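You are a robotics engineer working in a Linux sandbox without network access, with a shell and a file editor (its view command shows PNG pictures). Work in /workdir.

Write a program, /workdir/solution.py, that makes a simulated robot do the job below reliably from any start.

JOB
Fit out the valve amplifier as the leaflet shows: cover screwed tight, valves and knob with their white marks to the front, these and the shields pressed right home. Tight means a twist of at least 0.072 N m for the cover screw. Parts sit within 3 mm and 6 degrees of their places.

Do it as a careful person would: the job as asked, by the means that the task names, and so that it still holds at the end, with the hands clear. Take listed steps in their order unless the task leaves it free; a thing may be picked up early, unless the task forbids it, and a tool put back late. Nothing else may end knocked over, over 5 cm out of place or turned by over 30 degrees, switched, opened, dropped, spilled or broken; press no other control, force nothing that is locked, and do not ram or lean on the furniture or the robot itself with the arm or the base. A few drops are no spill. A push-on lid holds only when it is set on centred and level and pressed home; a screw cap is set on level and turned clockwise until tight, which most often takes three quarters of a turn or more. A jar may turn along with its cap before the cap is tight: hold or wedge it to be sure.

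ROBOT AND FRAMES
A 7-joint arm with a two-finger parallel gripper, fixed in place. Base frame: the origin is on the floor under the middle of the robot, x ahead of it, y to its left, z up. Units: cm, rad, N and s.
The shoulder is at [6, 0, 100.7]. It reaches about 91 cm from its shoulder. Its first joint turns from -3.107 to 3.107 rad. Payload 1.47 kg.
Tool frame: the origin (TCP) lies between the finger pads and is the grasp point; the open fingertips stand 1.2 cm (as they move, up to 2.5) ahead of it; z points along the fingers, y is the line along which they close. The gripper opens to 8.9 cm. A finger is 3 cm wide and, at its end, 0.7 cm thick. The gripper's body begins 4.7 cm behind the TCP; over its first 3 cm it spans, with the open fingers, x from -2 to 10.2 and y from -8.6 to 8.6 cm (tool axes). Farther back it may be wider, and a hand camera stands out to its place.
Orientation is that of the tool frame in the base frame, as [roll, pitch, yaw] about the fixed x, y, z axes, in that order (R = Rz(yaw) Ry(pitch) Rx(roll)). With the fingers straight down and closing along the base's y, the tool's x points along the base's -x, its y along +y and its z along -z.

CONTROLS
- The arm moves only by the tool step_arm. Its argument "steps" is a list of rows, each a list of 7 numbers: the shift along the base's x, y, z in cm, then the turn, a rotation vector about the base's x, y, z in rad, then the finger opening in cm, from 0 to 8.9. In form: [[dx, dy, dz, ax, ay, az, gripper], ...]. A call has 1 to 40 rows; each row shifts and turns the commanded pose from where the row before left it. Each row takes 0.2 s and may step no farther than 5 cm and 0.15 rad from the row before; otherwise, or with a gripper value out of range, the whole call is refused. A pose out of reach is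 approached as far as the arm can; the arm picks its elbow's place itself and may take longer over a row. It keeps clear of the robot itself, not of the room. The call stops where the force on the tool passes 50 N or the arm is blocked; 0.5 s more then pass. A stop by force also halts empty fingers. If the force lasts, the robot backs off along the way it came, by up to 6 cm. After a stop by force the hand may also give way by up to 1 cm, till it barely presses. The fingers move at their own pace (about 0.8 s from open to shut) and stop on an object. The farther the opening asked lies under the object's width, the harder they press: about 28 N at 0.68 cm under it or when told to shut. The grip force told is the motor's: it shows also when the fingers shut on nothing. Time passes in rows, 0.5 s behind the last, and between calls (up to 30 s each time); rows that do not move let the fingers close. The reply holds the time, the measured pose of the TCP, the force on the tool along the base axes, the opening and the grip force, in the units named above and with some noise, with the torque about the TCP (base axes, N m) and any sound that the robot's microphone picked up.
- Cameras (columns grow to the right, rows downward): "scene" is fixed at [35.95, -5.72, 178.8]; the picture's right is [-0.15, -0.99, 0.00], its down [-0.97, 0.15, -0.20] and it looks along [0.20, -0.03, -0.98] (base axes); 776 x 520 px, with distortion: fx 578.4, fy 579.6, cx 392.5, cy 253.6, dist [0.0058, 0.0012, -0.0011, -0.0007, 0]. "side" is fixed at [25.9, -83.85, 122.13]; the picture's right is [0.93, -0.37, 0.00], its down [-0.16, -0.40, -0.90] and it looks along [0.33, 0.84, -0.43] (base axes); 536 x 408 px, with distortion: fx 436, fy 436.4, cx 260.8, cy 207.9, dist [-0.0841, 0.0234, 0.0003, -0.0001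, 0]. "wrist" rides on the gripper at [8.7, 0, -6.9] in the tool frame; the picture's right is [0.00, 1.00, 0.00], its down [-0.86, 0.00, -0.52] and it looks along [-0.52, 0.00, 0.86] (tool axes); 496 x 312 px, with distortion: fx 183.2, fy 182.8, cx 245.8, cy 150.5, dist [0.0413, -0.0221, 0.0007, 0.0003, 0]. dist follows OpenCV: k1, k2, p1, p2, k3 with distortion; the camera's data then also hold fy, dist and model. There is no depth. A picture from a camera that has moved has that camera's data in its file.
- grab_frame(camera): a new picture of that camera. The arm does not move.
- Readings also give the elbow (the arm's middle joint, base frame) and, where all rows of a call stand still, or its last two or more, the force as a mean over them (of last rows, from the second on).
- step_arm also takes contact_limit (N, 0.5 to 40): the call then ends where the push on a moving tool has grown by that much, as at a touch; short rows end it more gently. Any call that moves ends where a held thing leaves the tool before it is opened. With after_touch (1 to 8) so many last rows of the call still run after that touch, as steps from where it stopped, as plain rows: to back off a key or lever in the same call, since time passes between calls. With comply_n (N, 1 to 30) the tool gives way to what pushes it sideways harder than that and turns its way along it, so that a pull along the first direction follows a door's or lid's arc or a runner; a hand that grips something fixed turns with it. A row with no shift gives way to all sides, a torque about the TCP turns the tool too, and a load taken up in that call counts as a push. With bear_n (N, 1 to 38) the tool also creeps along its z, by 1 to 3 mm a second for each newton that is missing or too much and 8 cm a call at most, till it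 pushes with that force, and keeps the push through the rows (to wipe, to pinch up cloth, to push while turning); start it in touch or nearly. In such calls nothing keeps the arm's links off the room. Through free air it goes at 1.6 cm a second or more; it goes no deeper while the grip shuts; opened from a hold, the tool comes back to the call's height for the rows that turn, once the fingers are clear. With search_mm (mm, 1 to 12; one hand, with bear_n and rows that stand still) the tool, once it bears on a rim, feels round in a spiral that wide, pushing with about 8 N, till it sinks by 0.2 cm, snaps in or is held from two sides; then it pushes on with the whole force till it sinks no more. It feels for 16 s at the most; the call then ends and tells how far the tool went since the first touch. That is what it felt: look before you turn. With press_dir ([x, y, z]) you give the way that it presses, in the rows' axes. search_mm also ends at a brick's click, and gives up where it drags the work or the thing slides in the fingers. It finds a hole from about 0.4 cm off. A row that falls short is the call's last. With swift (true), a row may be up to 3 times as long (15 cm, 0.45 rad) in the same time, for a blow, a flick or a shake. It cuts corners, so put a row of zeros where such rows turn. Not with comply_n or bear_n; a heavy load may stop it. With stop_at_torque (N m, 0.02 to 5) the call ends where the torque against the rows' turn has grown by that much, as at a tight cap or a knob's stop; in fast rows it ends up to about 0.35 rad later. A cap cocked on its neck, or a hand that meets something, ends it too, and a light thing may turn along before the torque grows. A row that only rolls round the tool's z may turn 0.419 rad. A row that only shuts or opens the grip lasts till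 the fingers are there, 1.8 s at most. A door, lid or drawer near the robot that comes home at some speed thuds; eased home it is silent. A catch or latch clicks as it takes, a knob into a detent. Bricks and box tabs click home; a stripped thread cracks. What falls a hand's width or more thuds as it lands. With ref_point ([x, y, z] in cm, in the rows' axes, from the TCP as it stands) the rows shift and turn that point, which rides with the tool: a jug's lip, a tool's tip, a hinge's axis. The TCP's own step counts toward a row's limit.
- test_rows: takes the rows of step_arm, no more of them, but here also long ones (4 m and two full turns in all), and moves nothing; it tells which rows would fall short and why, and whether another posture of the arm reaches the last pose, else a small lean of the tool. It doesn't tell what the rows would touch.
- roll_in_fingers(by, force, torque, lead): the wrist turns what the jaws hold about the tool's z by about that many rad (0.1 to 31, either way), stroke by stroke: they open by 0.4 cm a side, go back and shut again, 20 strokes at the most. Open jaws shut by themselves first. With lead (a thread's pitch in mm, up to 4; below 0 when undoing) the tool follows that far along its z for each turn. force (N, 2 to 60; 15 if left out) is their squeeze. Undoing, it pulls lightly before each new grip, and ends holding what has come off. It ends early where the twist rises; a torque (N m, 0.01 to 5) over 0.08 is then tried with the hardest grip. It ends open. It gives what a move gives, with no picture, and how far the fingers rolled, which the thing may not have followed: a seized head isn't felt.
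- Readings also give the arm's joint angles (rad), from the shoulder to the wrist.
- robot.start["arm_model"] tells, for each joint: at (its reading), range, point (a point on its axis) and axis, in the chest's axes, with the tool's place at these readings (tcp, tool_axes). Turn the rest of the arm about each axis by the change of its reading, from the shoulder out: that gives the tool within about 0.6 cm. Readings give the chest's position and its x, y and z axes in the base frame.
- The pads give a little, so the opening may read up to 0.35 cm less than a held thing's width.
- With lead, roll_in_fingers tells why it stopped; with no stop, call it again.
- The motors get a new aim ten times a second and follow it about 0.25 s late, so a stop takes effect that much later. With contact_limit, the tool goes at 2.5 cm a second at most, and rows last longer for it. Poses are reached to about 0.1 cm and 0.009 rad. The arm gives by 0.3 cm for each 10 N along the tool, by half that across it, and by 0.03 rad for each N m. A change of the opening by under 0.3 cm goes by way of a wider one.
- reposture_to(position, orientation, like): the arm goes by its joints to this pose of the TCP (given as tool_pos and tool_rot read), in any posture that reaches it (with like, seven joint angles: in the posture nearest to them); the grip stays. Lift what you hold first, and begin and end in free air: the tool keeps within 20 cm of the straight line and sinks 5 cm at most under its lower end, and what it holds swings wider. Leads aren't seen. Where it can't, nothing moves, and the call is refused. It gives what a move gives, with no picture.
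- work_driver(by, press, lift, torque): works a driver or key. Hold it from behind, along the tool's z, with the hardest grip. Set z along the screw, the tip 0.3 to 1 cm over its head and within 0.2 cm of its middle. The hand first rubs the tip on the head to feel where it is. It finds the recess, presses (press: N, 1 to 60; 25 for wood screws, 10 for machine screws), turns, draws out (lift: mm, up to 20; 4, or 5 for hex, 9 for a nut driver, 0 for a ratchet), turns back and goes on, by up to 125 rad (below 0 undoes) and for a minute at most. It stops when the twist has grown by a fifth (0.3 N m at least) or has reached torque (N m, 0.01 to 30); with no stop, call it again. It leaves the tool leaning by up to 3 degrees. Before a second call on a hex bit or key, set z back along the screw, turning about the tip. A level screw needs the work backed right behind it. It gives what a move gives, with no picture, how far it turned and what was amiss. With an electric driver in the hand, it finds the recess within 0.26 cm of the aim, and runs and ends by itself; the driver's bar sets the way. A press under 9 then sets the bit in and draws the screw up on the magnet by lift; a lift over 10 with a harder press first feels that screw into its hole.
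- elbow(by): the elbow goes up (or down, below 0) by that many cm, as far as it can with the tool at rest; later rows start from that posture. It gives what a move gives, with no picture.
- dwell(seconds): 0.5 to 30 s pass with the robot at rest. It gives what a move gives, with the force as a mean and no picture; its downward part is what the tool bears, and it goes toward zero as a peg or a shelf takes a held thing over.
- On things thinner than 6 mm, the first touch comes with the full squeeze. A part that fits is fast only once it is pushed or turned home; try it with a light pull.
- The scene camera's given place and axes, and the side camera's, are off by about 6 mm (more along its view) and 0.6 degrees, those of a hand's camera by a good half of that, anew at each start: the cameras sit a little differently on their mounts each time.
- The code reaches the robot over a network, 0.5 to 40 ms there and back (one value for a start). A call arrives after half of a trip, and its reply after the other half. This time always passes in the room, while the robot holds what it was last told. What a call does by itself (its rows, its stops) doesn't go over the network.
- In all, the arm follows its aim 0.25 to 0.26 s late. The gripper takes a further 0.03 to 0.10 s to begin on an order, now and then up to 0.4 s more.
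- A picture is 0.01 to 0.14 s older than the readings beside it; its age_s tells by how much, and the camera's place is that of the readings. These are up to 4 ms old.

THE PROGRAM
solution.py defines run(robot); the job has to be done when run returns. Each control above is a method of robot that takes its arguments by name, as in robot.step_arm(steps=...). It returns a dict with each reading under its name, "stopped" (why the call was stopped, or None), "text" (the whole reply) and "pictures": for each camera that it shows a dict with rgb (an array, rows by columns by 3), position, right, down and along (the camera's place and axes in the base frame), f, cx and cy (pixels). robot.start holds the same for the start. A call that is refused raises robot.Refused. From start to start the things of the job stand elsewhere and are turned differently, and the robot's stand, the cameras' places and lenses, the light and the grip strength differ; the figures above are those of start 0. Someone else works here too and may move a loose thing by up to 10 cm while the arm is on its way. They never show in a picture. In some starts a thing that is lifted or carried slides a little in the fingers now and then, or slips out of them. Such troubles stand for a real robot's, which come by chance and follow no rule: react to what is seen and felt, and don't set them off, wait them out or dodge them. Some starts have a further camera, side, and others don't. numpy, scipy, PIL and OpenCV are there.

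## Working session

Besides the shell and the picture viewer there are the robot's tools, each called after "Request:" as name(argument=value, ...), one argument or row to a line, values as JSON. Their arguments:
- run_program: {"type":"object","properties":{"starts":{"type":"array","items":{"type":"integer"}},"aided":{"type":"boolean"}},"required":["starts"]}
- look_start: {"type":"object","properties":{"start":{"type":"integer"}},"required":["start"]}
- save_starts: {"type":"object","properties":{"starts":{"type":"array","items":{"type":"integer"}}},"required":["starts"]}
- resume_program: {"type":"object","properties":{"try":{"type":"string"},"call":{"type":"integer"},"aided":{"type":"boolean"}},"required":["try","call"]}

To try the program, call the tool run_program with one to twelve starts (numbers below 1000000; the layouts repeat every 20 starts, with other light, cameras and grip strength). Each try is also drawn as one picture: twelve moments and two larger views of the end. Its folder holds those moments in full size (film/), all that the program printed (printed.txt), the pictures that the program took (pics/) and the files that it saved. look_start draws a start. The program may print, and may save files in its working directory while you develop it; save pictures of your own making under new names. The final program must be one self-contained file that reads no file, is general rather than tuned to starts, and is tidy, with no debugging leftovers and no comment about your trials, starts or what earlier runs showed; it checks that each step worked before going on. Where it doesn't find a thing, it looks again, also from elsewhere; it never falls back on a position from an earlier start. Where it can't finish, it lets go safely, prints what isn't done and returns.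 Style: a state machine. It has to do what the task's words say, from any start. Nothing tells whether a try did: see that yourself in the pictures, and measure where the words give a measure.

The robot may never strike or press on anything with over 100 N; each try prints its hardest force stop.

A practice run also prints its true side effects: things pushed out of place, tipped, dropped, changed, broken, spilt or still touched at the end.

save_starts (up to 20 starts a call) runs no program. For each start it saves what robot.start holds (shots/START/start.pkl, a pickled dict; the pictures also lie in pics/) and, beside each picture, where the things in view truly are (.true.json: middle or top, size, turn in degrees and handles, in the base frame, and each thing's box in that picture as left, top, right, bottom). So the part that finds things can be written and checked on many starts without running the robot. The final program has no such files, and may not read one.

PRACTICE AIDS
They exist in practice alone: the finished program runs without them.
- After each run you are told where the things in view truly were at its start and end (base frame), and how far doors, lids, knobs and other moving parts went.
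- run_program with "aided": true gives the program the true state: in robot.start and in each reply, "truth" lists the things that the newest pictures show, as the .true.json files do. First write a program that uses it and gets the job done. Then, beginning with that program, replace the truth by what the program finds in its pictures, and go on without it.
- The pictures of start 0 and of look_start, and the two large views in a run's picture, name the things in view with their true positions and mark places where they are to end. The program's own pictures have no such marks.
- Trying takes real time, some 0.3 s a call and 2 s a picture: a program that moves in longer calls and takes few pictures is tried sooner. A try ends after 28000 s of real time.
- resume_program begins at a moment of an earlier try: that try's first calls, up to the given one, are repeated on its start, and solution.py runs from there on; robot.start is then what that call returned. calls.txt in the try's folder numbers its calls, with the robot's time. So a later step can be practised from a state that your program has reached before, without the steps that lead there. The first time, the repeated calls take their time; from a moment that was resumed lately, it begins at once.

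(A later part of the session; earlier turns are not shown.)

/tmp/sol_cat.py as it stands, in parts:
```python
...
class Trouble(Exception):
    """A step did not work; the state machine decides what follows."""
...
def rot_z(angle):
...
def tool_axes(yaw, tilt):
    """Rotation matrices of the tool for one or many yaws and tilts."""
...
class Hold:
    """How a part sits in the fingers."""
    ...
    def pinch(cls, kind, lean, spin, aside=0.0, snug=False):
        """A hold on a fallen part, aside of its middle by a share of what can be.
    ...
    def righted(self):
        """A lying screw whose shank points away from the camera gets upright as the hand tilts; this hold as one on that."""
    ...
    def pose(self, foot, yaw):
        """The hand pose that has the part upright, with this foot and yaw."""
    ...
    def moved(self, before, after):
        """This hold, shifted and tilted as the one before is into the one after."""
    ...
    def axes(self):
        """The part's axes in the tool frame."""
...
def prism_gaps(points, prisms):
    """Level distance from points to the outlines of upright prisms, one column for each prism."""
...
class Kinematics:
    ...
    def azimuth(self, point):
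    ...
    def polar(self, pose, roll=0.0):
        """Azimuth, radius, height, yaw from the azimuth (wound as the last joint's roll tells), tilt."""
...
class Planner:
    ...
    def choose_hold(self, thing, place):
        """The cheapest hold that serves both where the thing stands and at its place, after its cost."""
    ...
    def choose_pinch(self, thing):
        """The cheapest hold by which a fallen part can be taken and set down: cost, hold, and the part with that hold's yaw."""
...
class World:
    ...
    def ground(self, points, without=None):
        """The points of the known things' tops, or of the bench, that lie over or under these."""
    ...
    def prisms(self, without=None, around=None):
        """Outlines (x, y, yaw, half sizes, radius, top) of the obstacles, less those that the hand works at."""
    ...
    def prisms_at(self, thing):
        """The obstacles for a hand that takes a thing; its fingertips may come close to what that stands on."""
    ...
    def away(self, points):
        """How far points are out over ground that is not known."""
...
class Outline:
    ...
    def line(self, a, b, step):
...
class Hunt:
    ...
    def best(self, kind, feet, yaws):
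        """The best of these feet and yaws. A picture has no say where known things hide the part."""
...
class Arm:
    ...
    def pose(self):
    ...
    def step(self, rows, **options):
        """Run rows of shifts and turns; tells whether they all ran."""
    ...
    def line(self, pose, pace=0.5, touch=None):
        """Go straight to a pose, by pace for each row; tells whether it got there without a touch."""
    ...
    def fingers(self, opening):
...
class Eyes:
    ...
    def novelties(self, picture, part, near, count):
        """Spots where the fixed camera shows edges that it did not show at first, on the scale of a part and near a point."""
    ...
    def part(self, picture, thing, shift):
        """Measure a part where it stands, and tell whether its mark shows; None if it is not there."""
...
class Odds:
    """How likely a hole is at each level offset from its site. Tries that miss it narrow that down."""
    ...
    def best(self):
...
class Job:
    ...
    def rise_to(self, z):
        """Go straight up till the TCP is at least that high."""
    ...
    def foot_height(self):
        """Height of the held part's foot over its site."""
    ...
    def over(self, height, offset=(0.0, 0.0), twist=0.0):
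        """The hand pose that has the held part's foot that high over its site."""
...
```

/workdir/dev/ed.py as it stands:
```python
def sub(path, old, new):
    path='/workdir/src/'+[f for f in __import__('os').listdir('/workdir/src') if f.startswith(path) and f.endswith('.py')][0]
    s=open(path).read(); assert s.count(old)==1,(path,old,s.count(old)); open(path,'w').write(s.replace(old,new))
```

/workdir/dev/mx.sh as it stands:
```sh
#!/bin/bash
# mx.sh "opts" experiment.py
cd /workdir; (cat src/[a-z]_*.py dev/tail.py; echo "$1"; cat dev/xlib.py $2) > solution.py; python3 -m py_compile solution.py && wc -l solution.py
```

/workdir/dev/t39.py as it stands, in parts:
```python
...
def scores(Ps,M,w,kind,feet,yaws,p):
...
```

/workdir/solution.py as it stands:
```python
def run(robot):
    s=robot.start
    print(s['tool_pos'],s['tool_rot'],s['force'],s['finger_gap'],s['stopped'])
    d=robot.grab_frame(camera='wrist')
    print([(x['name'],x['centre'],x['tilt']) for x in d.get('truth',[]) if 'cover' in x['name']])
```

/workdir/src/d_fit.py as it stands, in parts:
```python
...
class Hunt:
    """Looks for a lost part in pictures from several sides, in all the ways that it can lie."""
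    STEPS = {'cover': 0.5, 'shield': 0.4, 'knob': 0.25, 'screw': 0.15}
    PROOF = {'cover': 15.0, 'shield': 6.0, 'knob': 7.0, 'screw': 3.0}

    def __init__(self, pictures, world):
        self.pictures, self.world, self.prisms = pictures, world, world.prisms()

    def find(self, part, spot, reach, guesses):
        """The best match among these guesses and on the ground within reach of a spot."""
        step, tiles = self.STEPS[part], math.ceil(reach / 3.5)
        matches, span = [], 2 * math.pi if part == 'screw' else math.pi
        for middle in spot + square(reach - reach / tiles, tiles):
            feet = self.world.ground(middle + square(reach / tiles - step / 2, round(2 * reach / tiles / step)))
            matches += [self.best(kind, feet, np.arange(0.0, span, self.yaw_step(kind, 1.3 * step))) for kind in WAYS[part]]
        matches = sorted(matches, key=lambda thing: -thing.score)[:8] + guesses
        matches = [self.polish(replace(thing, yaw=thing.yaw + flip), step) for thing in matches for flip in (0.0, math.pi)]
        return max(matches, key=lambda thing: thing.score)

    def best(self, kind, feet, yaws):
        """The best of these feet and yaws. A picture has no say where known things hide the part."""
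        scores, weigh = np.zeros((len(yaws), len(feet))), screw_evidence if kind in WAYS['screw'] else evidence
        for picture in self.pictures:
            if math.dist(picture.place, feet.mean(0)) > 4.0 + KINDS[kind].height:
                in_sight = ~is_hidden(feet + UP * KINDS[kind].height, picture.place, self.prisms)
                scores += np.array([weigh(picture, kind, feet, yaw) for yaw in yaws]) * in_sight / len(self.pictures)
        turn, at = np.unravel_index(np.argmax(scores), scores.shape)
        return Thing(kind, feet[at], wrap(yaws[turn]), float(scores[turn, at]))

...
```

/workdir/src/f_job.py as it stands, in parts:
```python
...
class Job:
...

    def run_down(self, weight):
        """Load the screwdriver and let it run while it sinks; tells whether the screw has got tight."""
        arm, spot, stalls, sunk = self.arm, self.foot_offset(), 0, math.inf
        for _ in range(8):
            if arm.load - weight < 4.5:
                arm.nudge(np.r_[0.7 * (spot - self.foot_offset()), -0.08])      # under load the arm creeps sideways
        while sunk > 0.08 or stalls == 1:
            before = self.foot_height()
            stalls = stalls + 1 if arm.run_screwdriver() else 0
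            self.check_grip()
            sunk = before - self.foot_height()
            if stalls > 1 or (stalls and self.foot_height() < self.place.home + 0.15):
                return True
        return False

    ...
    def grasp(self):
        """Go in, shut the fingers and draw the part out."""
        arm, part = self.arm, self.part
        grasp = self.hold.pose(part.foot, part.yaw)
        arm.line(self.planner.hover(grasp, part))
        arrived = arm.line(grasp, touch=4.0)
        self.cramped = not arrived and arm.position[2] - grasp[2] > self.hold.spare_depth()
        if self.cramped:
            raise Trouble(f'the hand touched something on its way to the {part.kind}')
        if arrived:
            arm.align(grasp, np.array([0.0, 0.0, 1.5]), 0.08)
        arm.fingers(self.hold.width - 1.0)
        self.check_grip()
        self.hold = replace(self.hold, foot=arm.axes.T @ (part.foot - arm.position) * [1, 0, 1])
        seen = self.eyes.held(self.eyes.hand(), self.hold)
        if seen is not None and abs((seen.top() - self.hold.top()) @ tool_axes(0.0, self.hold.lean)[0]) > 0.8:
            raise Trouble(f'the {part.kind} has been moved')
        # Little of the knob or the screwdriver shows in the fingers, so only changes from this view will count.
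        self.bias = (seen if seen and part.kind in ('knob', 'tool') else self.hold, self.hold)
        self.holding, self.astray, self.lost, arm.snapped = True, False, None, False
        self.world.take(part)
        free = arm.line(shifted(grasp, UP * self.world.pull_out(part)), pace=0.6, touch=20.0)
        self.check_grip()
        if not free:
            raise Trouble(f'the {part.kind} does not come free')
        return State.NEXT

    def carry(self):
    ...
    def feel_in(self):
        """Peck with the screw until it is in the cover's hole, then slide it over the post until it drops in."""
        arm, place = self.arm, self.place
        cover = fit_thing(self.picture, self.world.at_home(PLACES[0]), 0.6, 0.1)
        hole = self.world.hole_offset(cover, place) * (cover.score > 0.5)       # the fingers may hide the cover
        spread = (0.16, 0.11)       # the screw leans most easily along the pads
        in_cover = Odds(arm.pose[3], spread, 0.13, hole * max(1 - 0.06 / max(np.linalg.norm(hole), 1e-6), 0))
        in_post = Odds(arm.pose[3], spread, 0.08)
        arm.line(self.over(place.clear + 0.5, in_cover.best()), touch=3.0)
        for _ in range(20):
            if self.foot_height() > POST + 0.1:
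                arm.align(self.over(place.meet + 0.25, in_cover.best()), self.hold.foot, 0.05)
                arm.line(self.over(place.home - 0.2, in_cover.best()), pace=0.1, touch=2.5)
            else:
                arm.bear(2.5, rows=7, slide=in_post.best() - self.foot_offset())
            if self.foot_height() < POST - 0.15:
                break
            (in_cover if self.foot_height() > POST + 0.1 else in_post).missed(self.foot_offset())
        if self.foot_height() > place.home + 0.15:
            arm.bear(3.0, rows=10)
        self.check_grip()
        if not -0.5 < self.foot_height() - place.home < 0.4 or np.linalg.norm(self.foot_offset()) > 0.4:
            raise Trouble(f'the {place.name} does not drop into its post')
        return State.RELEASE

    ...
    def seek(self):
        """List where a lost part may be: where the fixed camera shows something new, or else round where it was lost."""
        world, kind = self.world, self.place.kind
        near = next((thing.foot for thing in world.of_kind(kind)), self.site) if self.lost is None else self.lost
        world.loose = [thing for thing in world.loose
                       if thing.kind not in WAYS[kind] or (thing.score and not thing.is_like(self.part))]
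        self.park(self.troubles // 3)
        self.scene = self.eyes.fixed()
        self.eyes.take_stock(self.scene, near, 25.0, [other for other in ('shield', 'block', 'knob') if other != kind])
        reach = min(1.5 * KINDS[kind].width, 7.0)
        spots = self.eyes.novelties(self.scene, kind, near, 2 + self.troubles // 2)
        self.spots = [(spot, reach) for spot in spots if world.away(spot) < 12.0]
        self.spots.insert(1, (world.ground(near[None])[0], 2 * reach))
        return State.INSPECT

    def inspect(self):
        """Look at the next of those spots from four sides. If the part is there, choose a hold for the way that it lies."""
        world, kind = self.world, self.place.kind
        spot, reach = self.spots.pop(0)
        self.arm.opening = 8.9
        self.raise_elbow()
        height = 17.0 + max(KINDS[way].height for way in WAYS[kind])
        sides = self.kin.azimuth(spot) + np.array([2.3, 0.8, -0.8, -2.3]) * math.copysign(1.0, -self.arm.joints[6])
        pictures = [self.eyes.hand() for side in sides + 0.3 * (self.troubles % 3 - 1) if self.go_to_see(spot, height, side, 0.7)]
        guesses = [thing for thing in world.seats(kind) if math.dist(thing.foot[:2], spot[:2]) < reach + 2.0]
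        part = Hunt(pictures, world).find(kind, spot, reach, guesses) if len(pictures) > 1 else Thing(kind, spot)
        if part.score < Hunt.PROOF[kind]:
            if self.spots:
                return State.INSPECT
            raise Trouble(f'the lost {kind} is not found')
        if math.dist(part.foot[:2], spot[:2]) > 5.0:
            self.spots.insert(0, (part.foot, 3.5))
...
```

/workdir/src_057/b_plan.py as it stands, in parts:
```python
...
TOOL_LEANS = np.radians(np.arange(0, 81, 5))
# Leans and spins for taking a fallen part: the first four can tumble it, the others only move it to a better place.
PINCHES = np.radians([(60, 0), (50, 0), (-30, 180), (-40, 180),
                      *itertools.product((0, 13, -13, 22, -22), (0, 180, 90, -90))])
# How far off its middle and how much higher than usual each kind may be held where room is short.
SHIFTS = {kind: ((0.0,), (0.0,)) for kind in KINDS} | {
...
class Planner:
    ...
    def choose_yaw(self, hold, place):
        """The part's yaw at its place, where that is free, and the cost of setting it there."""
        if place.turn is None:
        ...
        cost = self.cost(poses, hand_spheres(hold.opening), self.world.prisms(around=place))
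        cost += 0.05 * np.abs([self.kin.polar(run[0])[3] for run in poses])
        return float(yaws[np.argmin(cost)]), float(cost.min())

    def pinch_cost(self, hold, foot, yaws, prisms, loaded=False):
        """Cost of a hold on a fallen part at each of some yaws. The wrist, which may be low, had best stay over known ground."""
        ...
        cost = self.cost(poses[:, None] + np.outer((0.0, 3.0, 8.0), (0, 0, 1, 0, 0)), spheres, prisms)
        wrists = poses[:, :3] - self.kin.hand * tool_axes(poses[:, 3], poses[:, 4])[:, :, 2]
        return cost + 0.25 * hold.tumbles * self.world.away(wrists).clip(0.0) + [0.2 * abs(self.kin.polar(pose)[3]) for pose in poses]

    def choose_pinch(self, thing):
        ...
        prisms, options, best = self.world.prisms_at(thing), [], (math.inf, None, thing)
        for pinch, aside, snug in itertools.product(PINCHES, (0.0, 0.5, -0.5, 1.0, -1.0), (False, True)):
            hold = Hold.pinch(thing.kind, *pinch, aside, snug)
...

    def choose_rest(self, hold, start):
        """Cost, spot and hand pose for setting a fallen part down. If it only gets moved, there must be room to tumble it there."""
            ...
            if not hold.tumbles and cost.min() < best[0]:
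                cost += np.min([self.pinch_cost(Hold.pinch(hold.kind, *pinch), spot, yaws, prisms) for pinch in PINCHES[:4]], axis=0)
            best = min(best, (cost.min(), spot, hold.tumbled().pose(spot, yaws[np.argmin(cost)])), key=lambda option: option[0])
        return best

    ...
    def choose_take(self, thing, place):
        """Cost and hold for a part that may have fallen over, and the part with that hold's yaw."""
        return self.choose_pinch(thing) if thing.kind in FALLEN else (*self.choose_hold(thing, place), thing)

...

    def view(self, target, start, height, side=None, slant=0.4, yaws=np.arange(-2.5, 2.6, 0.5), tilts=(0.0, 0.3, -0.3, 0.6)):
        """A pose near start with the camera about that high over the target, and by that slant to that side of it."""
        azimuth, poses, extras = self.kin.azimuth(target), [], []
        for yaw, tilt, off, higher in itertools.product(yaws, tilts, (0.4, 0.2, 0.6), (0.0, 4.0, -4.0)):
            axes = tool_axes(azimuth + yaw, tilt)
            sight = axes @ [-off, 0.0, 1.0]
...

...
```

```bash
cd /workdir; python3 - <<'E'
exec(open('dev/ed.py').read())
sub('d',"""            matches += [self.best(kind, feet, np.arange(0.0, span""","""            if part == 'screw':     # it stays on nothing round, and the marks on those are much like it
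                feet = feet[prism_gaps(feet, self.prisms[self.prisms[:, 3] == 0][:-1]).min(1) > 0.3]
            matches += [self.best(kind, feet, np.arange(0.0, span""")
sub('d',"'screw': 3.0}","'screw': 3.2}")
sub('b',"""# Leans and spins for taking a fallen part: the first four can tumble it, the others only move it to a better place.
PINCHES = np.radians([(60, 0), (50, 0), (-30, 180), (-40, 180),
                      *itertools.product((0, 13, -13, 22, -22), (0, 180, 90, -90))])
""","""# Leans and spins for taking a fallen part: those by which it can be righted, and those that only move it to a better place.
RIGHTING = {kind: np.radians([(0, 180)] if kind == 'lying screw' else [(60, 0), (50, 0), (-30, 180), (-40, 180)]) for kind in FALLEN}
MOVING = np.radians(list(itertools.product((0, 13, -13, 22, -22), (0, 180, 90, -90))))
""")
sub('b',"itertools.product(PINCHES, (0.0, 0.5","itertools.product([*RIGHTING[thing.kind], *MOVING], (0.0, 0.5")
sub('b',"""                cost += np.min([self.pinch_cost(Hold.pinch(hold.kind, *pinch), spot, yaws, prisms) for pinch in PINCHES[:4]], axis=0)
""","""                pinches = [Hold.pinch(hold.kind, *pinch) for pinch in RIGHTING[hold.kind]]
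                cost += np.min([self.pinch_cost(pinch, spot, yaws, prisms) for pinch in pinches], axis=0)
""")
sub('b',"""    def choose_rest(self, hold, start):""",'''    def choose_head(self, screw):
        """The same for a lying screw. Where it cannot be taken so as to be righted, it is taken the other way round, to be moved."""
        holds = [Hold.pinch(screw.kind, 0.0, spin, snug=snug) for spin in (math.pi, 0.0) for snug in (False, True)]
        costs = [self.pinch_cost(hold, screw.foot, [screw.yaw], self.world.prisms_at(screw))[0] + hold.snug + 8.0 * (not hold.spin)
                 for hold in holds]
        return min(costs), holds[np.argmin(costs)] if min(costs) < math.inf else None, screw

    def choose_rest(self, hold, start):''')
sub('b',"""        return self.choose_pinch(thing) if thing.kind in FALLEN else (*self.choose_hold(thing, place), thing)""",
"""        if thing.kind not in FALLEN:
            return *self.choose_hold(thing, place), thing
        return self.choose_head(thing) if thing.kind == 'lying screw' else self.choose_pinch(thing)""")
sub('b',"""        cost += 0.05 * np.abs([self.kin.polar(run[0])[3] for run in poses])
        return float(yaws""","""        cost += 0.05 * np.abs([self.kin.polar(run[0])[3] for run in poses]) + (hold.lean > 1.3) * self.low_wrist_cost(poses[:, 0])
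        return float(yaws""")
sub('b',"""        \"\"\"Cost of a hold on a fallen part at each of some yaws. The wrist, which may be low, had best stay over known ground.\"\"\"""",
"""        \"\"\"Cost of a hold on a fallen part at each of some yaws.\"\"\"""")
sub('b',"""        wrists = poses[:, :3] - self.kin.hand * tool_axes(poses[:, 3], poses[:, 4])[:, :, 2]
        return cost + 0.25 * hold.tumbles * self.world.away(wrists).clip(0.0) + [0.2 * abs(self.kin.polar(pose)[3]) for pose in poses]
""","""        return cost + hold.tumbles * self.low_wrist_cost(poses) + [0.2 * abs(self.kin.polar(pose)[3]) for pose in poses]
""")
sub('b',"""    def pinch_cost(self, hold""",'''    def low_wrist_cost(self, poses):
        """The wrist of a hand that leans far had best stay over known ground."""
        return 0.25 * self.world.away(poses[:, :3] - self.kin.hand * tool_axes(poses[:, 3], poses[:, 4])[:, :, 2]).clip(0.0)

    def pinch_cost(self, hold''')
sub('b',"""yaws=np.arange(-2.5, 2.6, 0.5), tilts=(0.0, 0.3, -0.3, 0.6)):""","""yaws=np.arange(-2.5, 2.6, 0.5), tilts=None):""")
sub('b',"""        azimuth, poses, extras = self.kin.azimuth(target), [], []
""","""        azimuth, poses, extras = self.kin.azimuth(target), [], []
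        tilts = tilts or (0.0, 0.3, -0.3, 0.6 if height > 15.0 else -0.55)      # leaning back brings the camera down
""")
sub('f',"""            raise Trouble(f'the {part.kind} does not come free')
""","""            raise Trouble(f'the {part.kind} does not come free')
        self.hold = self.hold.righted()
""")
sub('f',"""        reach = min(1.5 * KINDS[kind].width, 7.0)
        spots = self.eyes.novelties(self.scene, kind, near, 2 + self.troubles // 2)""","""        reach = float(np.clip(1.5 * KINDS[kind].width, 2.5, 7.0))
        spots = self.eyes.novelties(self.scene, kind, near, 2 + (kind == 'screw') + self.troubles // 2)""")
sub('f',"""        \"\"\"Look at the next of those spots from four sides. If""","""        \"\"\"Look at the next of those spots from all sides. If""")
sub('f',"""        height = 17.0 + max(KINDS[way].height for way in WAYS[kind])
        sides = self.kin.azimuth(spot) + np.array([2.3, 0.8, -0.8, -2.3]) * math.copysign(1.0, -self.arm.joints[6])
""","""        height, count = (10.0, 6) if kind == 'screw' else (17.0 + max(KINDS[way].height for way in WAYS[kind]), 4)
        sides = self.kin.azimuth(spot) + np.linspace(2.3, -2.3, count) * math.copysign(1.0, -self.arm.joints[6])
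""")
sub('f',"""        in_post = Odds(arm.pose[3], spread, 0.08)
""","""        in_post = Odds(arm.pose[3], spread, 0.08)
        if self.troubles:
            self.gauge()
""")
sub('f',"""    def run_down(self, weight):""",'''    def gauge(self):
        """Touch the cover beside its hole with the held screw, to learn how far that stands out of the fingers."""
        arm, place = self.arm, self.place
        beside = rot_z(self.world.chassis.yaw)[:2, 0] * 0.9
        arm.line(self.over(place.meet + 0.9, beside), touch=3.0)
        touched = not arm.line(self.over(place.meet - 0.7, beside), pace=0.1, touch=2.5)
        if not touched:
            raise Trouble(f'the {place.name} does not touch the cover')
        self.hold = replace(self.hold, foot=self.hold.foot + arm.axes.T @ DOWN * (self.foot_height() - place.meet))
        arm.line(self.over(place.clear + 0.5, beside))

    def run_down(self, weight):''')
E
cat dev/x13.py; cat dev/xlib.py | head -30; python3 dev/t47.py 2.5 | head -26
```

```text
# drop each part once on purpose (often tilted) and let the job recover
def experiment(spy, job):
    arm = job.arm; rng = np.random.default_rng(int(abs(spy.start['pictures']['scene']['position'][0] * 1000)))
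    done, carry, give_up = set(), job.carry, job.give_up
    def dropping():
        kind = job.place.kind
        if job.place not in done and kind in DROP:
            done.add(job.place); spy.state = 'drop'
            job.yaw, _ = job.planner.choose_yaw(job.hold, job.place)
            sp = np.r_[hand_spheres(arm.gap), job.hold.spheres()]
            path = job.planner.route(arm.pose, arm.joints[6], job.over(job.place.clear + 2.0), sp, kind)
            k = min(int(rng.integers(2, 10 if kind == 'cover' else 20)), len(path) - 2)
            rows = arm.rows_through(path); shut = arm.opening
            if rng.random() < TILTED.get(kind, 0):
                arm.step(rows[:k]); job.rise_to(arm.position[2] + 2.5)
                axis = arm.axes[:, 0] * rng.choice([-1, 1]) if rng.random() < 0.6 else arm.axes[:, 1] * np.sign(arm.axes[:, 1] @ np.cross(arm.axes[:, 2], arm.axes[:, 0]))
                arm.step([np.r_[0, 0, 0.3, axis * 0.1]] * int(rng.integers(5, 9)))
                arm.fingers(8.9); at = arm.position
                job.rise_to(job.world.bench + 22); p = arm.pose; p[4] = 0; arm.line(p, pace=2)
            else:
                steps = [[*map(float, r), float(shut if i < k else KINDS[kind].width + 0.8)] for i, r in enumerate(rows[:k + 5])]
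                arm.note(spy.step_arm(steps=steps)); at = path[k + 1, :3]
                arm.opening = KINDS[kind].width + 0.8; job.rise_to(job.world.bench + 20)
            arm.fingers(shut); job.check_grip(at)
        return carry()
    def skip():
        print('SKIPPED', job.place.name)
        if job.holding: return give_up()
        job.lost = None; job.astray = False; job.rise_to(job.world.bench + 22); return job.step_done()
    job.carry, job.give_up = dropping, skip
    job.run()


def truths(robot, *names, cam='wrist'):
    T = robot.grab_frame(camera=cam)['truth']
    return [x for x in T if NAMES.get(x['name']) in names]
def show(T):
    return [(x['name'][-6:], x['centre'], x['yaw'], x['tilt']) for x in T]
def say(arm, tag=''):
    d = arm.reply
    extra = [l for l in d['text'].split('\n') if l.split(':')[0] not in ('t', 'tool_pos', 'tool_rot', 'force', 'mean force', 'moment', 'finger_gap', 'gripper_force', 'joint angles', 'elbow', 'chest position', 'chest axes', "joints allow a turn about the tool's z of")]
    print(tag, f"t={d['t']} p={d['tool_pos']} F={d.get('mean force', d['force'])} gap={d['finger_gap']}", [e[:60] for e in extra])
24 screw -1.8 err [ 1.85 -7.   -1.63] - 0.9s
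4 lying screw -1.7 err [ 4.62 -3.87  0.11] - 0.9s
14 screw -1.4 err [-10.81   3.7    0.64] - 0.9s
3 lying screw -0.8 err [-7.15 -1.96 -0.06] - 0.9s
12 lying screw -0.7 err [-0.31 -3.39 -5.14] - 1.0s
28 screw -0.7 err [-12.92  -9.76   0.7 ] - 0.8s
1 lying screw -0.3 err [-13.69  -4.23  -2.36] - 0.8s
30 screw -0.2 err [ -7.15 -11.6    0.7 ] - 0.8s
18 lying screw 0.0 err [ 7.05 -1.52 -0.04] - 0.9s
20 lying screw 0.0 err [ 0.87 -1.97  0.06] - 0.9s
32 screw 0.0 err [ 9.51 -0.46 -5.88] - 0.9s
35 lying screw 0.0 err [ 0.31  5.18 -2.29] - 0.9s
43 lying screw 0.0 err [ 6.58 -4.05  0.11] - 0.6s
7 lying screw 0.0 err [ 7.26 -7.04  0.11] - 0.9s
5 lying screw 0.5 err [7.18 2.32 0.11] - 0.8s
15 screw 0.7 err [ 1.54 40.5   0.64] - 0.9s
13 lying screw 0.7 err [-0.08  0.12  0.06] lying screw head [-0.04 -0.03  0.  ] yaw 1 1.0s
49 lying screw 2.4 err [ 0.05 -0.96  0.05] lying screw head [ 1.   -1.71  0.  ] yaw -117 0.8s
26 lying screw 2.7 err [ 0.3  -1.14 -0.01] lying screw head [-0.05  0.08  0.  ] yaw -110 0.9s
40 lying screw 2.9 err [ 0.15 -0.62  0.19] - 0.9s
6 lying screw 3.4 err [ 0.38 -1.15  0.11] lying screw head [-0.05 -0.44  0.  ] yaw -76 0.9s
41 lying screw 3.5 err [ 0.43 -0.06  0.09] lying screw head [-0.07  0.04  0.  ] yaw -42 0.9s
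8 lying screw 3.9 err [0.02 0.13 0.11] lying screw head [0.08 0.17 0.  ] yaw -5 0.9s
23 lying screw 4.1 err [ 0.15  0.02 -0.01] lying screw head [-0.06 -0.01  0.  ] yaw -17 0.9s
2 lying screw 4.4 err [-0.04  0.12 -0.06] lying screw head [-0.17  0.    0.  ] yaw 4 0.9s
29 lying screw 4.6 err [-0.08  0.    0.02] lying screw head [ 0.08 -0.05  0.  ] yaw -4 0.9s
```

```bash
cd /workdir; python3 - <<'E'
exec(open('dev/ed.py').read())
sub('d',"""            if part == 'screw':     # it stays on nothing round, and the marks on those are much like it
                feet = feet[prism_gaps(feet, self.prisms[self.prisms[:, 3] == 0][:-1]).min(1) > 0.3]
""","")
sub('d',"""        turn, at = np.unravel_index(np.argmax(scores), scores.shape)
""","""        if weigh is screw_evidence:     # a screw stays on nothing round, and the marks on such things are much like it
            scores *= prism_gaps(feet, self.prisms[:-1][self.prisms[:-1, 3] == 0]).min(1) > 0.3
        turn, at = np.unravel_index(np.argmax(scores), scores.shape)
""")
s=open('dev/x13.py').read()
a=s.index("            if rng.random() < TILTED"); b=s.index("            else:\n                steps")
s=s[:a]+"""            if rng.random() < 0.5:
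                arm.step(rows[:k]); job.rise_to(arm.position[2] + 1.0)
                arm.step([np.r_[0, 0, 0.2, arm.axes[:, 1] * 0.08 * rng.choice([-1, 1])]] * int(rng.integers(1, 4)))
                arm.fingers(2.0); at = arm.position
                job.rise_to(job.world.bench + 22); p = arm.pose; p[4] = 0; arm.line(p, pace=2)
"""+s[b:]
open('dev/x18.py','w').write(s)
E
dev/mx.sh "ONLY=('cover','screw'); DROP=('screw',); PEEK=False" dev/x18.py
```

```text
2589 solution.py
```

Request:
run_program(
  starts=[160,163,168],
  aided=true,
)

```text
start 160: the program ran to its end; ended at 781 s after 467 calls; force stops 0; side effects: none; picture: runs/062_start160/film.png
truly, at the start (base frame, cm): amplifier chassis middle [53.8, -8.0, 78.5], turned -90.0 degrees; transformer cover middle [52.6, -36.4, 75.6], turned -88.0 degrees; cover screw middle [62.6, -36.9, 75.6], turned 164.0 degrees; cover screw middle [61.6, -40.3, 75.6], turned 164.0 degrees; volume knob middle [52.9, -27.6, 73.9], turned -50.0 degrees; rectifier valve middle [65.8, 16.9, 79.5], turned -141.0 degrees; driver valve middle [53.3, 23.3, 78.6], turned 159.0 degrees; driver valve middle [57.8, 16.3, 78.6], turned -126.0 degrees; power valve middle [61.3, 23.8, 80.4], turned 144.0 degrees; power valve middle [69.3, 24.3, 80.4], turned -161.0 degrees; valve shield middle [44.2, -31.2, 77.1], turned 180.0 degrees; valve shield middle [45.7, -41.5, 77.1], turned 179.0 degrees; cross screwdriver middle [74.1, -4.0, 74.5], turned -79.0 degrees; electric cross screwdriver middle [72.3, -36.3, 88.9], turned -113.0 degrees; way bar (green end pushed in: it drives in; red: o middle [71.9, -36.1, 83.8], slid to 0.5 (shut -0.5, open 0.5); valve rack middle [61.5, 20.2, 74.3], turned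 -86.0 degrees
truly, at the end (base frame, cm): amplifier chassis middle [53.8, -8.0, 78.5], turned -90.0 degrees; transformer cover middle [60.4, -8.0, 81.4], turned -89.0 degrees; cover screw middle [60.4, -4.1, 83.9], turned -48.0 degrees; cover screw middle [51.3, -19.0, 79.8], turned 160.0 degrees; volume knob middle [52.9, -27.6, 73.9], turned -50.0 degrees; rectifier valve middle [65.8, 16.9, 79.5], turned -141.0 degrees; driver valve middle [53.3, 23.3, 78.6], turned 159.0 degrees; driver valve middle [57.8, 16.3, 78.6], turned -126.0 degrees; power valve middle [61.3, 23.8, 80.4], turned 144.0 degrees; power valve middle [69.3, 24.3, 80.4], turned -161.0 degrees; valve shield middle [44.2, -31.2, 77.1], turned 180.0 degrees; valve shield middle [45.7, -41.5, 77.1], turned 179.0 degrees
truly, parts that move: way bar (green end pushed in: it drives in; red: o slides from -5 (shut) to 5 (open) mm: 5 at the start, 5 to 5 on the way, 5 at the end; electric cross screwdriver shaft turns from 0 (shut) to 360 (open) degrees: -0 at the start, -0 to -0 on the way, -0 at the end
carry: the screw is not in the fingers
grasp: the screw is not in the fingers
grasp: the screw is not in the fingers
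grasp: the screw is not in the fingers
grasp: the screw is not in the fingers
grasp: the screw is not in the fingers
drag: the right screw does not stand up
inspect: the lost screw is not found
inspect: the lost screw is not found
grasp: the screw is not in the fingers
SKIPPED right screw
carry: the screw is not in the fingers
The amplifier is fitted out.

start 163: the program ran to its end; ended at 243 s after 136 calls; force stops 0; side effects: none; picture: runs/062_start163/film.png
truly, at the start (base frame, cm): amplifier chassis middle [53.8, -3.0, 78.5], turned -90.0 degrees; transformer cover middle [53.9, -26.8, 75.6], turned -83.0 degrees; cover screw middle [62.2, -30.3, 75.6], turned -143.0 degrees; cover screw middle [64.4, -33.2, 75.6], turned -143.0 degrees; volume knob middle [65.4, -23.4, 73.9], turned -55.0 degrees; rectifier valve middle [69.3, 20.9, 79.5], turned -128.0 degrees; driver valve middle [55.7, 24.4, 78.6], turned 172.0 degrees; driver valve middle [61.6, 18.6, 78.6], turned -113.0 degrees; power valve middle [63.4, 26.7, 80.4], turned 157.0 degrees; power valve middle [71.0, 29.0, 80.4], turned -148.0 degrees; valve shield middle [43.3, -25.2, 77.1], turned -178.0 degrees; valve shield middle [47.5, -37.1, 77.1], turned -165.0 degrees; electric cross screwdriver middle [62.7, 43.5, 88.9], turned -90.0 degrees; woofer screw middle [52.3, 38.1, 75.6], turned 180.0 degrees; valve rack middle [64.4, 23.2, 74.3], turned -73.0 degrees; way bar (green end pushed in: it drives in; red: o middle [62.2, 43.5, 83.8], slid to 0.5 (shut -0.5, open 0.5)
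truly, at the end (base frame, cm): amplifier chassis middle [53.8, -3.0, 78.5], turned -90.0 degrees; transformer cover middle [60.4, -3.0, 81.4], turned -90.0 degrees; cover screw middle [60.4, 0.9, 83.9], turned -157.0 degrees; cover screw middle [60.4, -6.9, 83.9], turned -125.0 degrees; volume knob middle [65.4, -23.4, 73.9], turned -55.0 degrees; rectifier valve middle [69.3, 20.9, 79.5], turned -128.0 degrees; driver valve middle [55.7, 24.4, 78.6], turned 172.0 degrees; driver valve middle [61.6, 18.6, 78.6], turned -113.0 degrees; power valve middle [63.4, 26.7, 80.4], turned 157.0 degrees; power valve middle [71.0, 29.0, 80.4], turned -148.0 degrees; valve shield middle [43.3, -25.2, 77.1], turned -178.0 degrees; valve shield middle [47.5, -37.1, 77.1], turned -165.0 degrees; cross screwdriver middle [45.0, 41.0, 74.5], turned -90.0 degrees; woofer screw middle [52.3, 38.1, 75.6], turned 180.0 degrees; woofer screw middle [52.3, 41.7, 75.6], turned 180.0 degrees; electric cross screwdriver middle [62.7, 43.5, 88.9], turned -90.0 degrees
truly, parts that move: way bar (green end pushed in: it drives in; red: o slides from -5 (shut) to 5 (open) mm: 5 at the start, 5 to 5 on the way, 5 at the end; electric cross screwdriver shaft turns from 0 (shut) to 360 (open) degrees: -0 at the start, -0 to -0 on the way, -0 at the end
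carry: the screw is not in the fingers
carry: the screw is not in the fingers
The amplifier is fitted out.

start 168: the program ran to its end; ended at 269 s after 159 calls; force stops 0; side effects: none; picture: runs/062_start168/film.png
truly, at the start (base frame, cm): amplifier chassis middle [63.8, -3.0, 78.5], turned -90.0 degrees; transformer cover middle [64.4, -29.2, 75.6], turned -95.0 degrees; cover screw middle [71.5, -34.3, 75.6], turned 175.0 degrees; cover screw middle [71.1, -37.9, 75.6], turned 175.0 degrees; volume knob middle [73.9, -22.5, 73.9], turned -22.0 degrees; rectifier valve middle [68.1, 18.7, 79.5], turned -147.0 degrees; driver valve middle [56.3, 26.2, 78.6], turned 153.0 degrees; driver valve middle [60.1, 18.9, 78.6], turned -132.0 degrees; power valve middle [64.3, 26.0, 80.4], turned 138.0 degrees; power valve middle [72.3, 25.7, 80.4], turned -167.0 degrees; valve shield middle [56.3, -23.1, 77.1], turned 174.0 degrees; valve shield middle [55.5, -33.8, 77.1], turned 164.0 degrees; valve rack middle [64.2, 22.4, 74.3], turned -92.0 degrees; cross screwdriver middle [55.0, 41.0, 74.5], turned -90.0 degrees; woofer screw middle [62.3, 38.1, 75.6], turned 180.0 degrees; woofer screw middle [62.3, 41.7, 75.6], turned 180.0 degrees
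truly, at the end (base frame, cm): amplifier chassis middle [63.8, -3.0, 78.5], turned -90.0 degrees; transformer cover middle [70.4, -3.1, 81.4], turned -90.0 degrees; cover screw middle [70.4, -6.9, 83.9], turned -113.0 degrees; cover screw middle [70.4, 0.9, 83.9], turned -91.0 degrees; volume knob middle [73.9, -22.5, 73.9], turned -22.0 degrees; rectifier valve middle [68.1, 18.7, 79.5], turned -147.0 degrees; driver valve middle [56.3, 26.2, 78.6], turned 153.0 degrees; driver valve middle [60.1, 18.9, 78.6], turned -132.0 degrees; power valve middle [64.3, 26.0, 80.4], turned 138.0 degrees; power valve middle [72.3, 25.7, 80.4], turned -167.0 degrees; valve shield middle [56.3, -23.1, 77.1], turned 174.0 degrees; valve shield middle [55.5, -33.8, 77.1], turned 164.0 degrees
truly, parts that move: way bar (green end pushed in: it drives in; red: o slides from -5 (shut) to 5 (open) mm: 5 at the start, 5 to 5 on the way, 5 at the end; electric cross screwdriver shaft turns from 0 (shut) to 360 (open) degrees: -0 at the start, -0 to -0 on the way, -0 at the end
carry: the screw is not in the fingers
carry: the screw is not in the fingers
The amplifier is fitted out.
```

```bash
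cd /workdir; for s in 160 163 168; do echo == $s; grep -E "INSPECT|SEEK|^[a-z]|tumble|drag|RESULT screw|hold |feel_in|foot " runs/062_start$s/trace.txt | cut -c1-200 | tail -n +8 | head -75; done
```

```text
== 160
   hold [0.03 0.   3.86] lean 0.0 spin 10.0
carry: the screw is not in the fingers
  SEEK lost [ 55.63 -18.89  90.94] spots [array([ 57.5 , -19.07,  83.95]), array([ 55.63, -18.89,  78.75]), array([ 50.19, -41.61,  72.95]), array([ 50.59, -34.23,  72.95])] true [[62.6, -36.9, 75.6],
  INSPECT spot [ 57.5  -19.07  83.95] 2.5 -> lying screw [ 56.47 -19.6   78.75] yaw 143 s=7.2 err [ 0.07 -0.1  -0.03] tilt 80 yaw -125.0 cpu 1.6
#73 t=118.9 drag right screw
  INSPECT spot [ 53.29 -17.17  78.75] 3.5 -> lying screw [ 55.18 -20.    78.75] yaw 70 s=6.0 err [-0.12 -0.   -0.03] tilt 81 yaw 171.0 cpu 3.0
#91 t=154.1 drag right screw
  INSPECT spot [ 54.31 -22.35  78.75] 3.5 -> screw [ 54.91 -21.83  78.75] yaw 0 s=3.9 err [ 0.01 -0.03 -0.05] tilt 180 yaw 120.0 cpu 2.5
   hold [0.88 0.   3.99] lean -7.0 spin 0.0
grasp: the screw is not in the fingers
  SEEK lost [ 54.91 -21.83  78.75] spots [array([ 54.86, -21.73,  78.75]), array([ 54.91, -21.83,  78.75]), array([ 50.19, -41.61,  72.95]), array([ 61.45, -39.99,  75.35])] true [[62.6, -36.9, 75.6],
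  INSPECT spot [ 54.86 -21.73  78.75] 2.5 -> lying screw [ 55.09 -22.55  78.75] yaw -78 s=3.3 err [ 0.19 -0.75 -0.73] tilt 180 yaw 119.0 cpu 1.7
#129 t=223.8 drag right screw
  INSPECT spot [ 53.83 -16.69  78.75] 3.5 -> screw [ 53.63 -15.38  78.75] yaw 0 s=6.3 err [-0.07  0.02 -0.05] tilt 180 yaw 118.0 cpu 2.6
   hold [0. 0. 4.] lean 0.0 spin 40.0
grasp: the screw is not in the fingers
  SEEK lost [ 53.63 -15.38  78.75] spots [array([ 53.59, -15.41,  78.75]), array([ 53.63, -15.38,  78.75]), array([ 55.15, -27.46,  72.95]), array([ 58.31, -22.48,  83.95]), array([ 67.68, -17.04,  72
  INSPECT spot [ 53.59 -15.41  78.75] 2.5 -> screw [ 53.69 -15.34  78.75] yaw 0 s=7.2 err [-0.01  0.06 -0.05] tilt 180 yaw 118.0 cpu 1.6
   hold [-0.88  0.    3.99] lean 7.0 spin 160.0
grasp: the screw is not in the fingers
  SEEK lost [ 53.69 -15.34  78.75] spots [array([ 53.59, -15.41,  78.75]), array([ 53.69, -15.34,  78.75]), array([ 55.15, -27.46,  72.95]), array([ 58.31, -22.48,  83.95]), array([ 53.  , -24.57,  72
  INSPECT spot [ 53.59 -15.41  78.75] 2.5 -> screw [ 53.72 -15.37  78.75] yaw 0 s=6.7 err [ 0.02  0.03 -0.05] tilt 180 yaw 118.0 cpu 1.7
   hold [0. 0. 4.] lean 0.0 spin 30.0
grasp: the screw is not in the fingers
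  SEEK lost [ 53.72 -15.37  78.75] spots [array([ 53.75, -15.37,  78.75]), array([ 53.72, -15.37,  78.75]), array([ 55.15, -27.46,  72.95]), array([ 58.31, -22.48,  83.95]), array([ 53.  , -24.57,  72
  INSPECT spot [ 53.75 -15.37  78.75] 2.5 -> screw [ 53.7  -15.29  78.75] yaw 0 s=7.6 err [ 0.    0.11 -0.05] tilt 180 yaw 119.0 cpu 1.7
   hold [0.88 0.   3.99] lean -7.0 spin 0.0
grasp: the screw is not in the fingers
  SEEK lost [ 53.7  -15.29  78.75] spots [array([ 53.59, -15.41,  78.75]), array([ 53.7 , -15.29,  78.75]), array([ 55.2 , -27.63,  72.95]), array([ 58.46, -22.44,  83.95]), array([ 50.19, -41.61,  72
  INSPECT spot [ 53.59 -15.41  78.75] 2.5 -> lying screw [ 53.84 -14.69  78.75] yaw 74 s=6.7 err [ 0.14  0.61 -0.73] tilt 180 yaw 118.0 cpu 1.8
#240 t=405.3 drag right screw
drag: the right screw does not stand up
  SEEK lost [ 51.7  -22.39  78.75] spots [array([ 54.45, -17.8 ,  78.75]), array([ 51.7 , -22.39,  78.75]), array([ 55.2 , -27.63,  72.95]), array([ 50.19, -41.61,  72.95]), array([ 58.46, -22.44,  83
  INSPECT spot [ 54.45 -17.8   78.75] 2.5 -> lying screw [ 53.58 -18.48  78.75] yaw -164 s=4.3 err [-0.62 -0.18 -0.73] tilt 180 yaw 156.0 cpu 1.5
#264 t=450.8 drag right screw
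  INSPECT spot [ 49.74 -19.58  78.75] 3.5 -> lying screw [ 50.19 -19.98  78.75] yaw 92 s=2.7 err [-4.01 -1.68 -0.73] tilt 180 yaw 155.0 cpu 2.3
inspect: the lost screw is not found
  SEEK lost [ 49.74 -19.58  78.75] spots [array([ 54.45, -17.8 ,  78.75]), array([ 49.74, -19.58,  78.75]), array([ 55.2 , -27.63,  72.95]), array([ 58.31, -22.48,  83.95]), array([ 50.19, -41.61,  72
  INSPECT spot [ 54.45 -17.8   78.75] 2.5 -> screw [ 53.96 -18.18  78.75] yaw 0 s=2.6 err [-0.24  0.12 -0.05] tilt 180 yaw 155.0 cpu 1.4
  INSPECT spot [ 49.74 -19.58  78.75] 5.0 -> lying screw [ 53.57 -18.47  78.75] yaw -166 s=6.9 err [-0.63 -0.17 -0.73] tilt 180 yaw 155.0 cpu 4.5
#312 t=527.0 drag right screw
  INSPECT spot [ 47.74 -19.88  78.75] 3.5 -> screw [ 46.08 -16.22  78.75] yaw 0 s=-0.0 err [-8.12  2.18 -0.05] tilt 180 yaw 155.0 cpu 2.2
inspect: the lost screw is not found
  SEEK lost [ 47.74 -19.88  78.75] spots [array([ 50.19, -41.61,  72.95]), array([ 47.74, -19.88,  78.75]), array([ 54.49, -17.96,  78.75]), array([ 61.45, -39.99,  75.35]), array([ 50.64, -34.41,  72
  INSPECT spot [ 50.19 -41.61  72.95] 2.5 -> screw [ 47.45 -42.99  72.95] yaw 0 s=-0.0 err [-15.15  -6.09  -1.65] tilt 0 yaw 163.0 cpu 1.4
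  INSPECT spot [ 47.74 -19.88  78.75] 5.0 -> lying screw [ 43.38 -20.86  72.95] yaw -29 s=0.1 err [-10.82  -2.46  -6.53] tilt 180 yaw 155.0 cpu 4.4
  INSPECT spot [ 54.49 -17.96  78.75] 2.5 -> screw [ 54.16 -18.39  78.75] yaw 0 s=3.3 err [-0.04  0.01 -0.05] tilt 180 yaw 155.0 cpu 1.5
   hold [0. 0. 4.] lean 0.0 spin 170.0
grasp: the screw is not in the fingers
   hold [0. 0. 4.] lean 0.0 spin -70.0
   hold [-0.03 -0.    4.  ] lean 0.0 spin -70.0
carry: the screw is not in the fingers
  SEEK lost [ 60.45 -34.52  91.69] spots [array([ 62.44, -37.08,  75.35]), array([ 60.45, -34.52,  72.95]), array([ 50.24, -41.79,  72.95]), array([ 61.4 , -39.83,  75.35])] true [[62.6, -36.6, 75.7],
  INSPECT spot [ 62.44 -37.08  75.35] 2.5 -> lying screw [ 62.59 -36.55  75.35] yaw 71 s=2.6 err [-0.01  0.05 -0.03] tilt 81 yaw 159.0 cpu 1.5
  INSPECT spot [ 60.45 -34.52  72.95] 5.0 -> lying screw [ 62.54 -36.58  75.35] yaw 73 s=3.5 err [-0.06  0.02 -0.03] tilt 81 yaw 159.0 cpu 4.8
   hold [-1.62 -0.    2.6 ] lean 0.0 spin 180.0
   hold [-2.59 -0.    2.45] lean 81.0 spin 0.0
   hold [-2.59 -0.    2.45] lean 81.0 spin 0.0
#440 t=748.1 feel_in left screw
      #441 foot [0.87 0.03 6.01] line [-0.4, 0.1, -0.6] Mz=0.02 gap=0.88 
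      #442 foot [ 0.76 -0.02  5.28] line [0.3, -0.5, 1.6] Mz=0.0 gap=0.88 ['stopped in row 11: the force on the tool']
      #444 foot [0.06 0.09 5.63] line [0.2, -0.6, -0.3] Mz=-0.01 gap=0.88 
      #446 foot [ 0.   -0.16  5.19] line [0.3, -0.5, -0.1] Mz=0.03 gap=0.88 ['stopped in row 6: the force on the tool ']
      #457 foot [ 0.08 -0.    4.89] line [0.9, 1.3, -0.2] Mz=0.0 gap=0.88 ['stopped in row 8: the force on the tool ']
      #458 foot [0.01 0.04 4.59] bear [2.02, 1.67, 0.91] Mz=-0.02 gap=0.88 
      #459 foot [0.07 0.05 4.09] bear [3.0, 2.24, 1.1] Mz=-0.06 gap=0.88 
   RESULT screw [60.37 -4.1  82.85] s=0.00 err [-0.03 -0.   -0.05] yaw 0.0 tilt 0
== 163
   hold [-0.05 -0.    4.05] lean 0.0 spin -20.0
carry: the screw is not in the fingers
  SEEK lost [ 58.19 -23.37  86.18] spots [array([ 59.  , -23.76,  72.97]), array([ 58.19, -23.37,  72.97]), array([ 48.28, -25.69,  72.97]), array([58.83, 14.63, 72.97])] true [[62.2, -30.3, 75.6], [5
  INSPECT spot [ 59.   -23.76  72.97] 2.5 -> screw [ 58.77 -23.69  72.97] yaw 0 s=7.4 err [ 0.07  0.01 -0.03] tilt 0 yaw -176.0 cpu 1.8
   hold [0. 0. 4.] lean 0.0 spin 110.0
   hold [0.07 0.   4.01] lean 0.0 spin 110.0
   hold [0.07 0.   4.01] lean 0.0 spin 110.0
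#70 t=136.7 feel_in right screw
      #71 foot [ 0.86 -0.16  6.18] line [0.3, 0.5, -0.4] Mz=-0.01 gap=0.87 
      #72 foot [ 0.88 -0.03  5.22] line [-1.4, 0.6, 0.3] Mz=-0.02 gap=0.87 ['stopped in row 13: the force on the tool']
      #74 foot [0.03 0.14 5.78] line [0.5, 0.4, 0.4] Mz=0.02 gap=0.87 
      #78 foot [-0.03 -0.15  5.18] line [0.1, 0.9, 0.8] Mz=-0.04 gap=0.87 ['stopped in row 5: the force on the tool ']
      #80 foot [0.08 0.07 4.93] line [-1.6, -0.9, 1.2] Mz=0.02 gap=0.87 ['stopped in row 8: the force on the tool ']
      #81 foot [-0.05  0.04  4.43] bear [0.08, 0.06, -0.26] Mz=0.03 gap=0.87 
      #82 foot [-0.07  0.01  4.08] bear [-0.57, -0.12, 2.15] Mz=0.02 gap=0.87 
   RESULT screw [60.43 -6.87 82.87] s=0.00 err [ 0.03  0.03 -0.03] yaw 0.0 tilt 0
   hold [0. 0. 4.] lean 0.0 spin -20.0
   hold [0.02 0.   4.1 ] lean 0.0 spin -20.0
carry: the screw is not in the fingers
  SEEK lost [ 53.64 -22.26  84.41] spots [array([ 55.89, -24.38,  72.97]), array([ 53.64, -22.26,  72.97]), array([ 61.86, -30.06,  75.37]), array([58.83, 14.63, 72.97])] true [[55.6, -24.3, 74.0], [6
  INSPECT spot [ 55.89 -24.38  72.97] 2.5 -> screw [ 55.58 -24.3   72.97] yaw 0 s=7.2 err [-0.02 -0.   -0.03] tilt 0 yaw -162.0 cpu 1.7
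   hold [0. 0. 4.] lean 0.0 spin -10.0
   hold [0.03 0.   3.98] lean 0.0 spin -10.0
   hold [0.03 0.   3.98] lean 0.0 spin -10.0
#124 t=222.8 feel_in left screw
      #125 foot [0.88 0.08 6.08] line [0.1, 0.0, 0.0] Mz=-0.04 gap=0.88 
      #126 foot [0.88 0.06 5.21] line [-1.2, -0.4, 0.2] Mz=0.02 gap=0.88 ['stopped in row 12: the force on the tool']
      #128 foot [-0.   -0.04  5.82] line [-0.1, -0.2, -0.1] Mz=0.0 gap=0.88 
      #130 foot [ 0.04 -0.06  4.11] line [-0.8, 0.1, 0.5] Mz=0.02 gap=0.88 ['stopped in row 15: the force on the tool']
   RESULT screw [60.41  0.93 82.87] s=0.00 err [ 0.01  0.03 -0.03] yaw 0.0 tilt 0
== 168
   hold [-1.04  0.    3.95] lean 13.0 spin -80.0
carry: the screw is not in the fingers
  SEEK lost [ 68.89 -27.65  82.68] spots [array([ 71.01, -34.14,  75.34]), array([ 68.89, -27.65,  72.94]), array([ 67.73, -27.42,  72.94]), array([ 53.18, -12.21,  72.94])] true [[68.3, -27.6, 74.0],
  INSPECT spot [ 71.01 -34.14  75.34] 2.5 -> lying screw [ 69.93 -32.64  72.94] yaw -147 s=0.0 err [ 1.63 -5.04 -0.74] tilt 0 yaw -166.0 cpu 1.7
  INSPECT spot [ 68.89 -27.65  72.94] 5.0 -> screw [ 68.24 -27.56  72.94] yaw 0 s=5.9 err [-0.06  0.04 -0.06] tilt 0 yaw -166.0 cpu 5.7
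   hold [0. 0. 4.] lean 0.0 spin 40.0
   hold [-0.02 -0.    4.03] lean 0.0 spin 40.0
   hold [-0.02 -0.    4.03] lean 0.0 spin 40.0
#92 t=167.6 feel_in right screw
      #93 foot [ 0.85 -0.1   6.16] line [0.6, -0.3, 0.1] Mz=0.02 gap=0.88 
      #94 foot [0.73 0.12 5.13] line [-1.1, 0.0, 0.6] Mz=0.0 gap=0.88 ['stopped in row 13: the force on the tool']
      #96 foot [0.03 0.02 5.71] line [0.3, -0.9, -0.2] Mz=0.03 gap=0.88 
      #98 foot [-0.03 -0.02  4.07] line [-0.2, -0.9, 0.7] Mz=0.02 gap=0.88 ['stopped in row 15: the force on the tool']
   RESULT screw [70.37 -6.94 82.84] s=0.00 err [-0.03 -0.04 -0.06] yaw 0.0 tilt 0
   hold [-1.04  0.    3.96] lean 13.0 spin -70.0
   hold [-1.01  0.    4.07] lean 13.0 spin -70.0
carry: the screw is not in the fingers
  SEEK lost [ 63.06 -24.24  83.07] spots [array([ 62.7 , -24.1 ,  72.94]), array([ 63.06, -24.24,  72.94]), array([ 71.01, -34.14,  75.34]), array([ 70.57, -37.6 ,  75.34])] true [[70.4, -6.9, 83.9], 
  INSPECT spot [ 62.7  -24.1   72.94] 2.5 -> screw [ 62.88 -23.92  72.94] yaw 0 s=6.3 err [ 0.08  0.08 -0.06] tilt 0 yaw -154.0 cpu 1.8
   hold [0. 0. 4.] lean 0.0 spin 50.0
   hold [-0.09  0.    3.94] lean 0.0 spin 50.0
   hold [-0.09  0.    3.94] lean 0.0 spin 50.0
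#145 t=247.6 feel_in left screw
      #146 foot [0.93 0.13 6.17] line [-0.5, -0.2, 0.6] Mz=-0.01 gap=0.9 
      #147 foot [1.02 0.07 5.21] line [-0.1, 0.0, 0.2] Mz=0.04 gap=0.9 ['stopped in row 13: the force on the tool']
      #149 foot [0.08 0.02 5.72] line [0.5, -0.2, 0.2] Mz=0.02 gap=0.87 
      #153 foot [-0.    0.05  4.8 ] line [0.4, 0.8, 0.2] Mz=-0.02 gap=0.87 ['stopped in row 9: the force on the tool ']
      #154 foot [-0.03  0.01  4.06] bear [-2.7, 0.48, 1.34] Mz=0.01 gap=0.87 
   RESULT screw [70.4   0.86 82.84] s=0.00 err [ 0.   -0.04 -0.06] yaw 0.0 tilt 0
```

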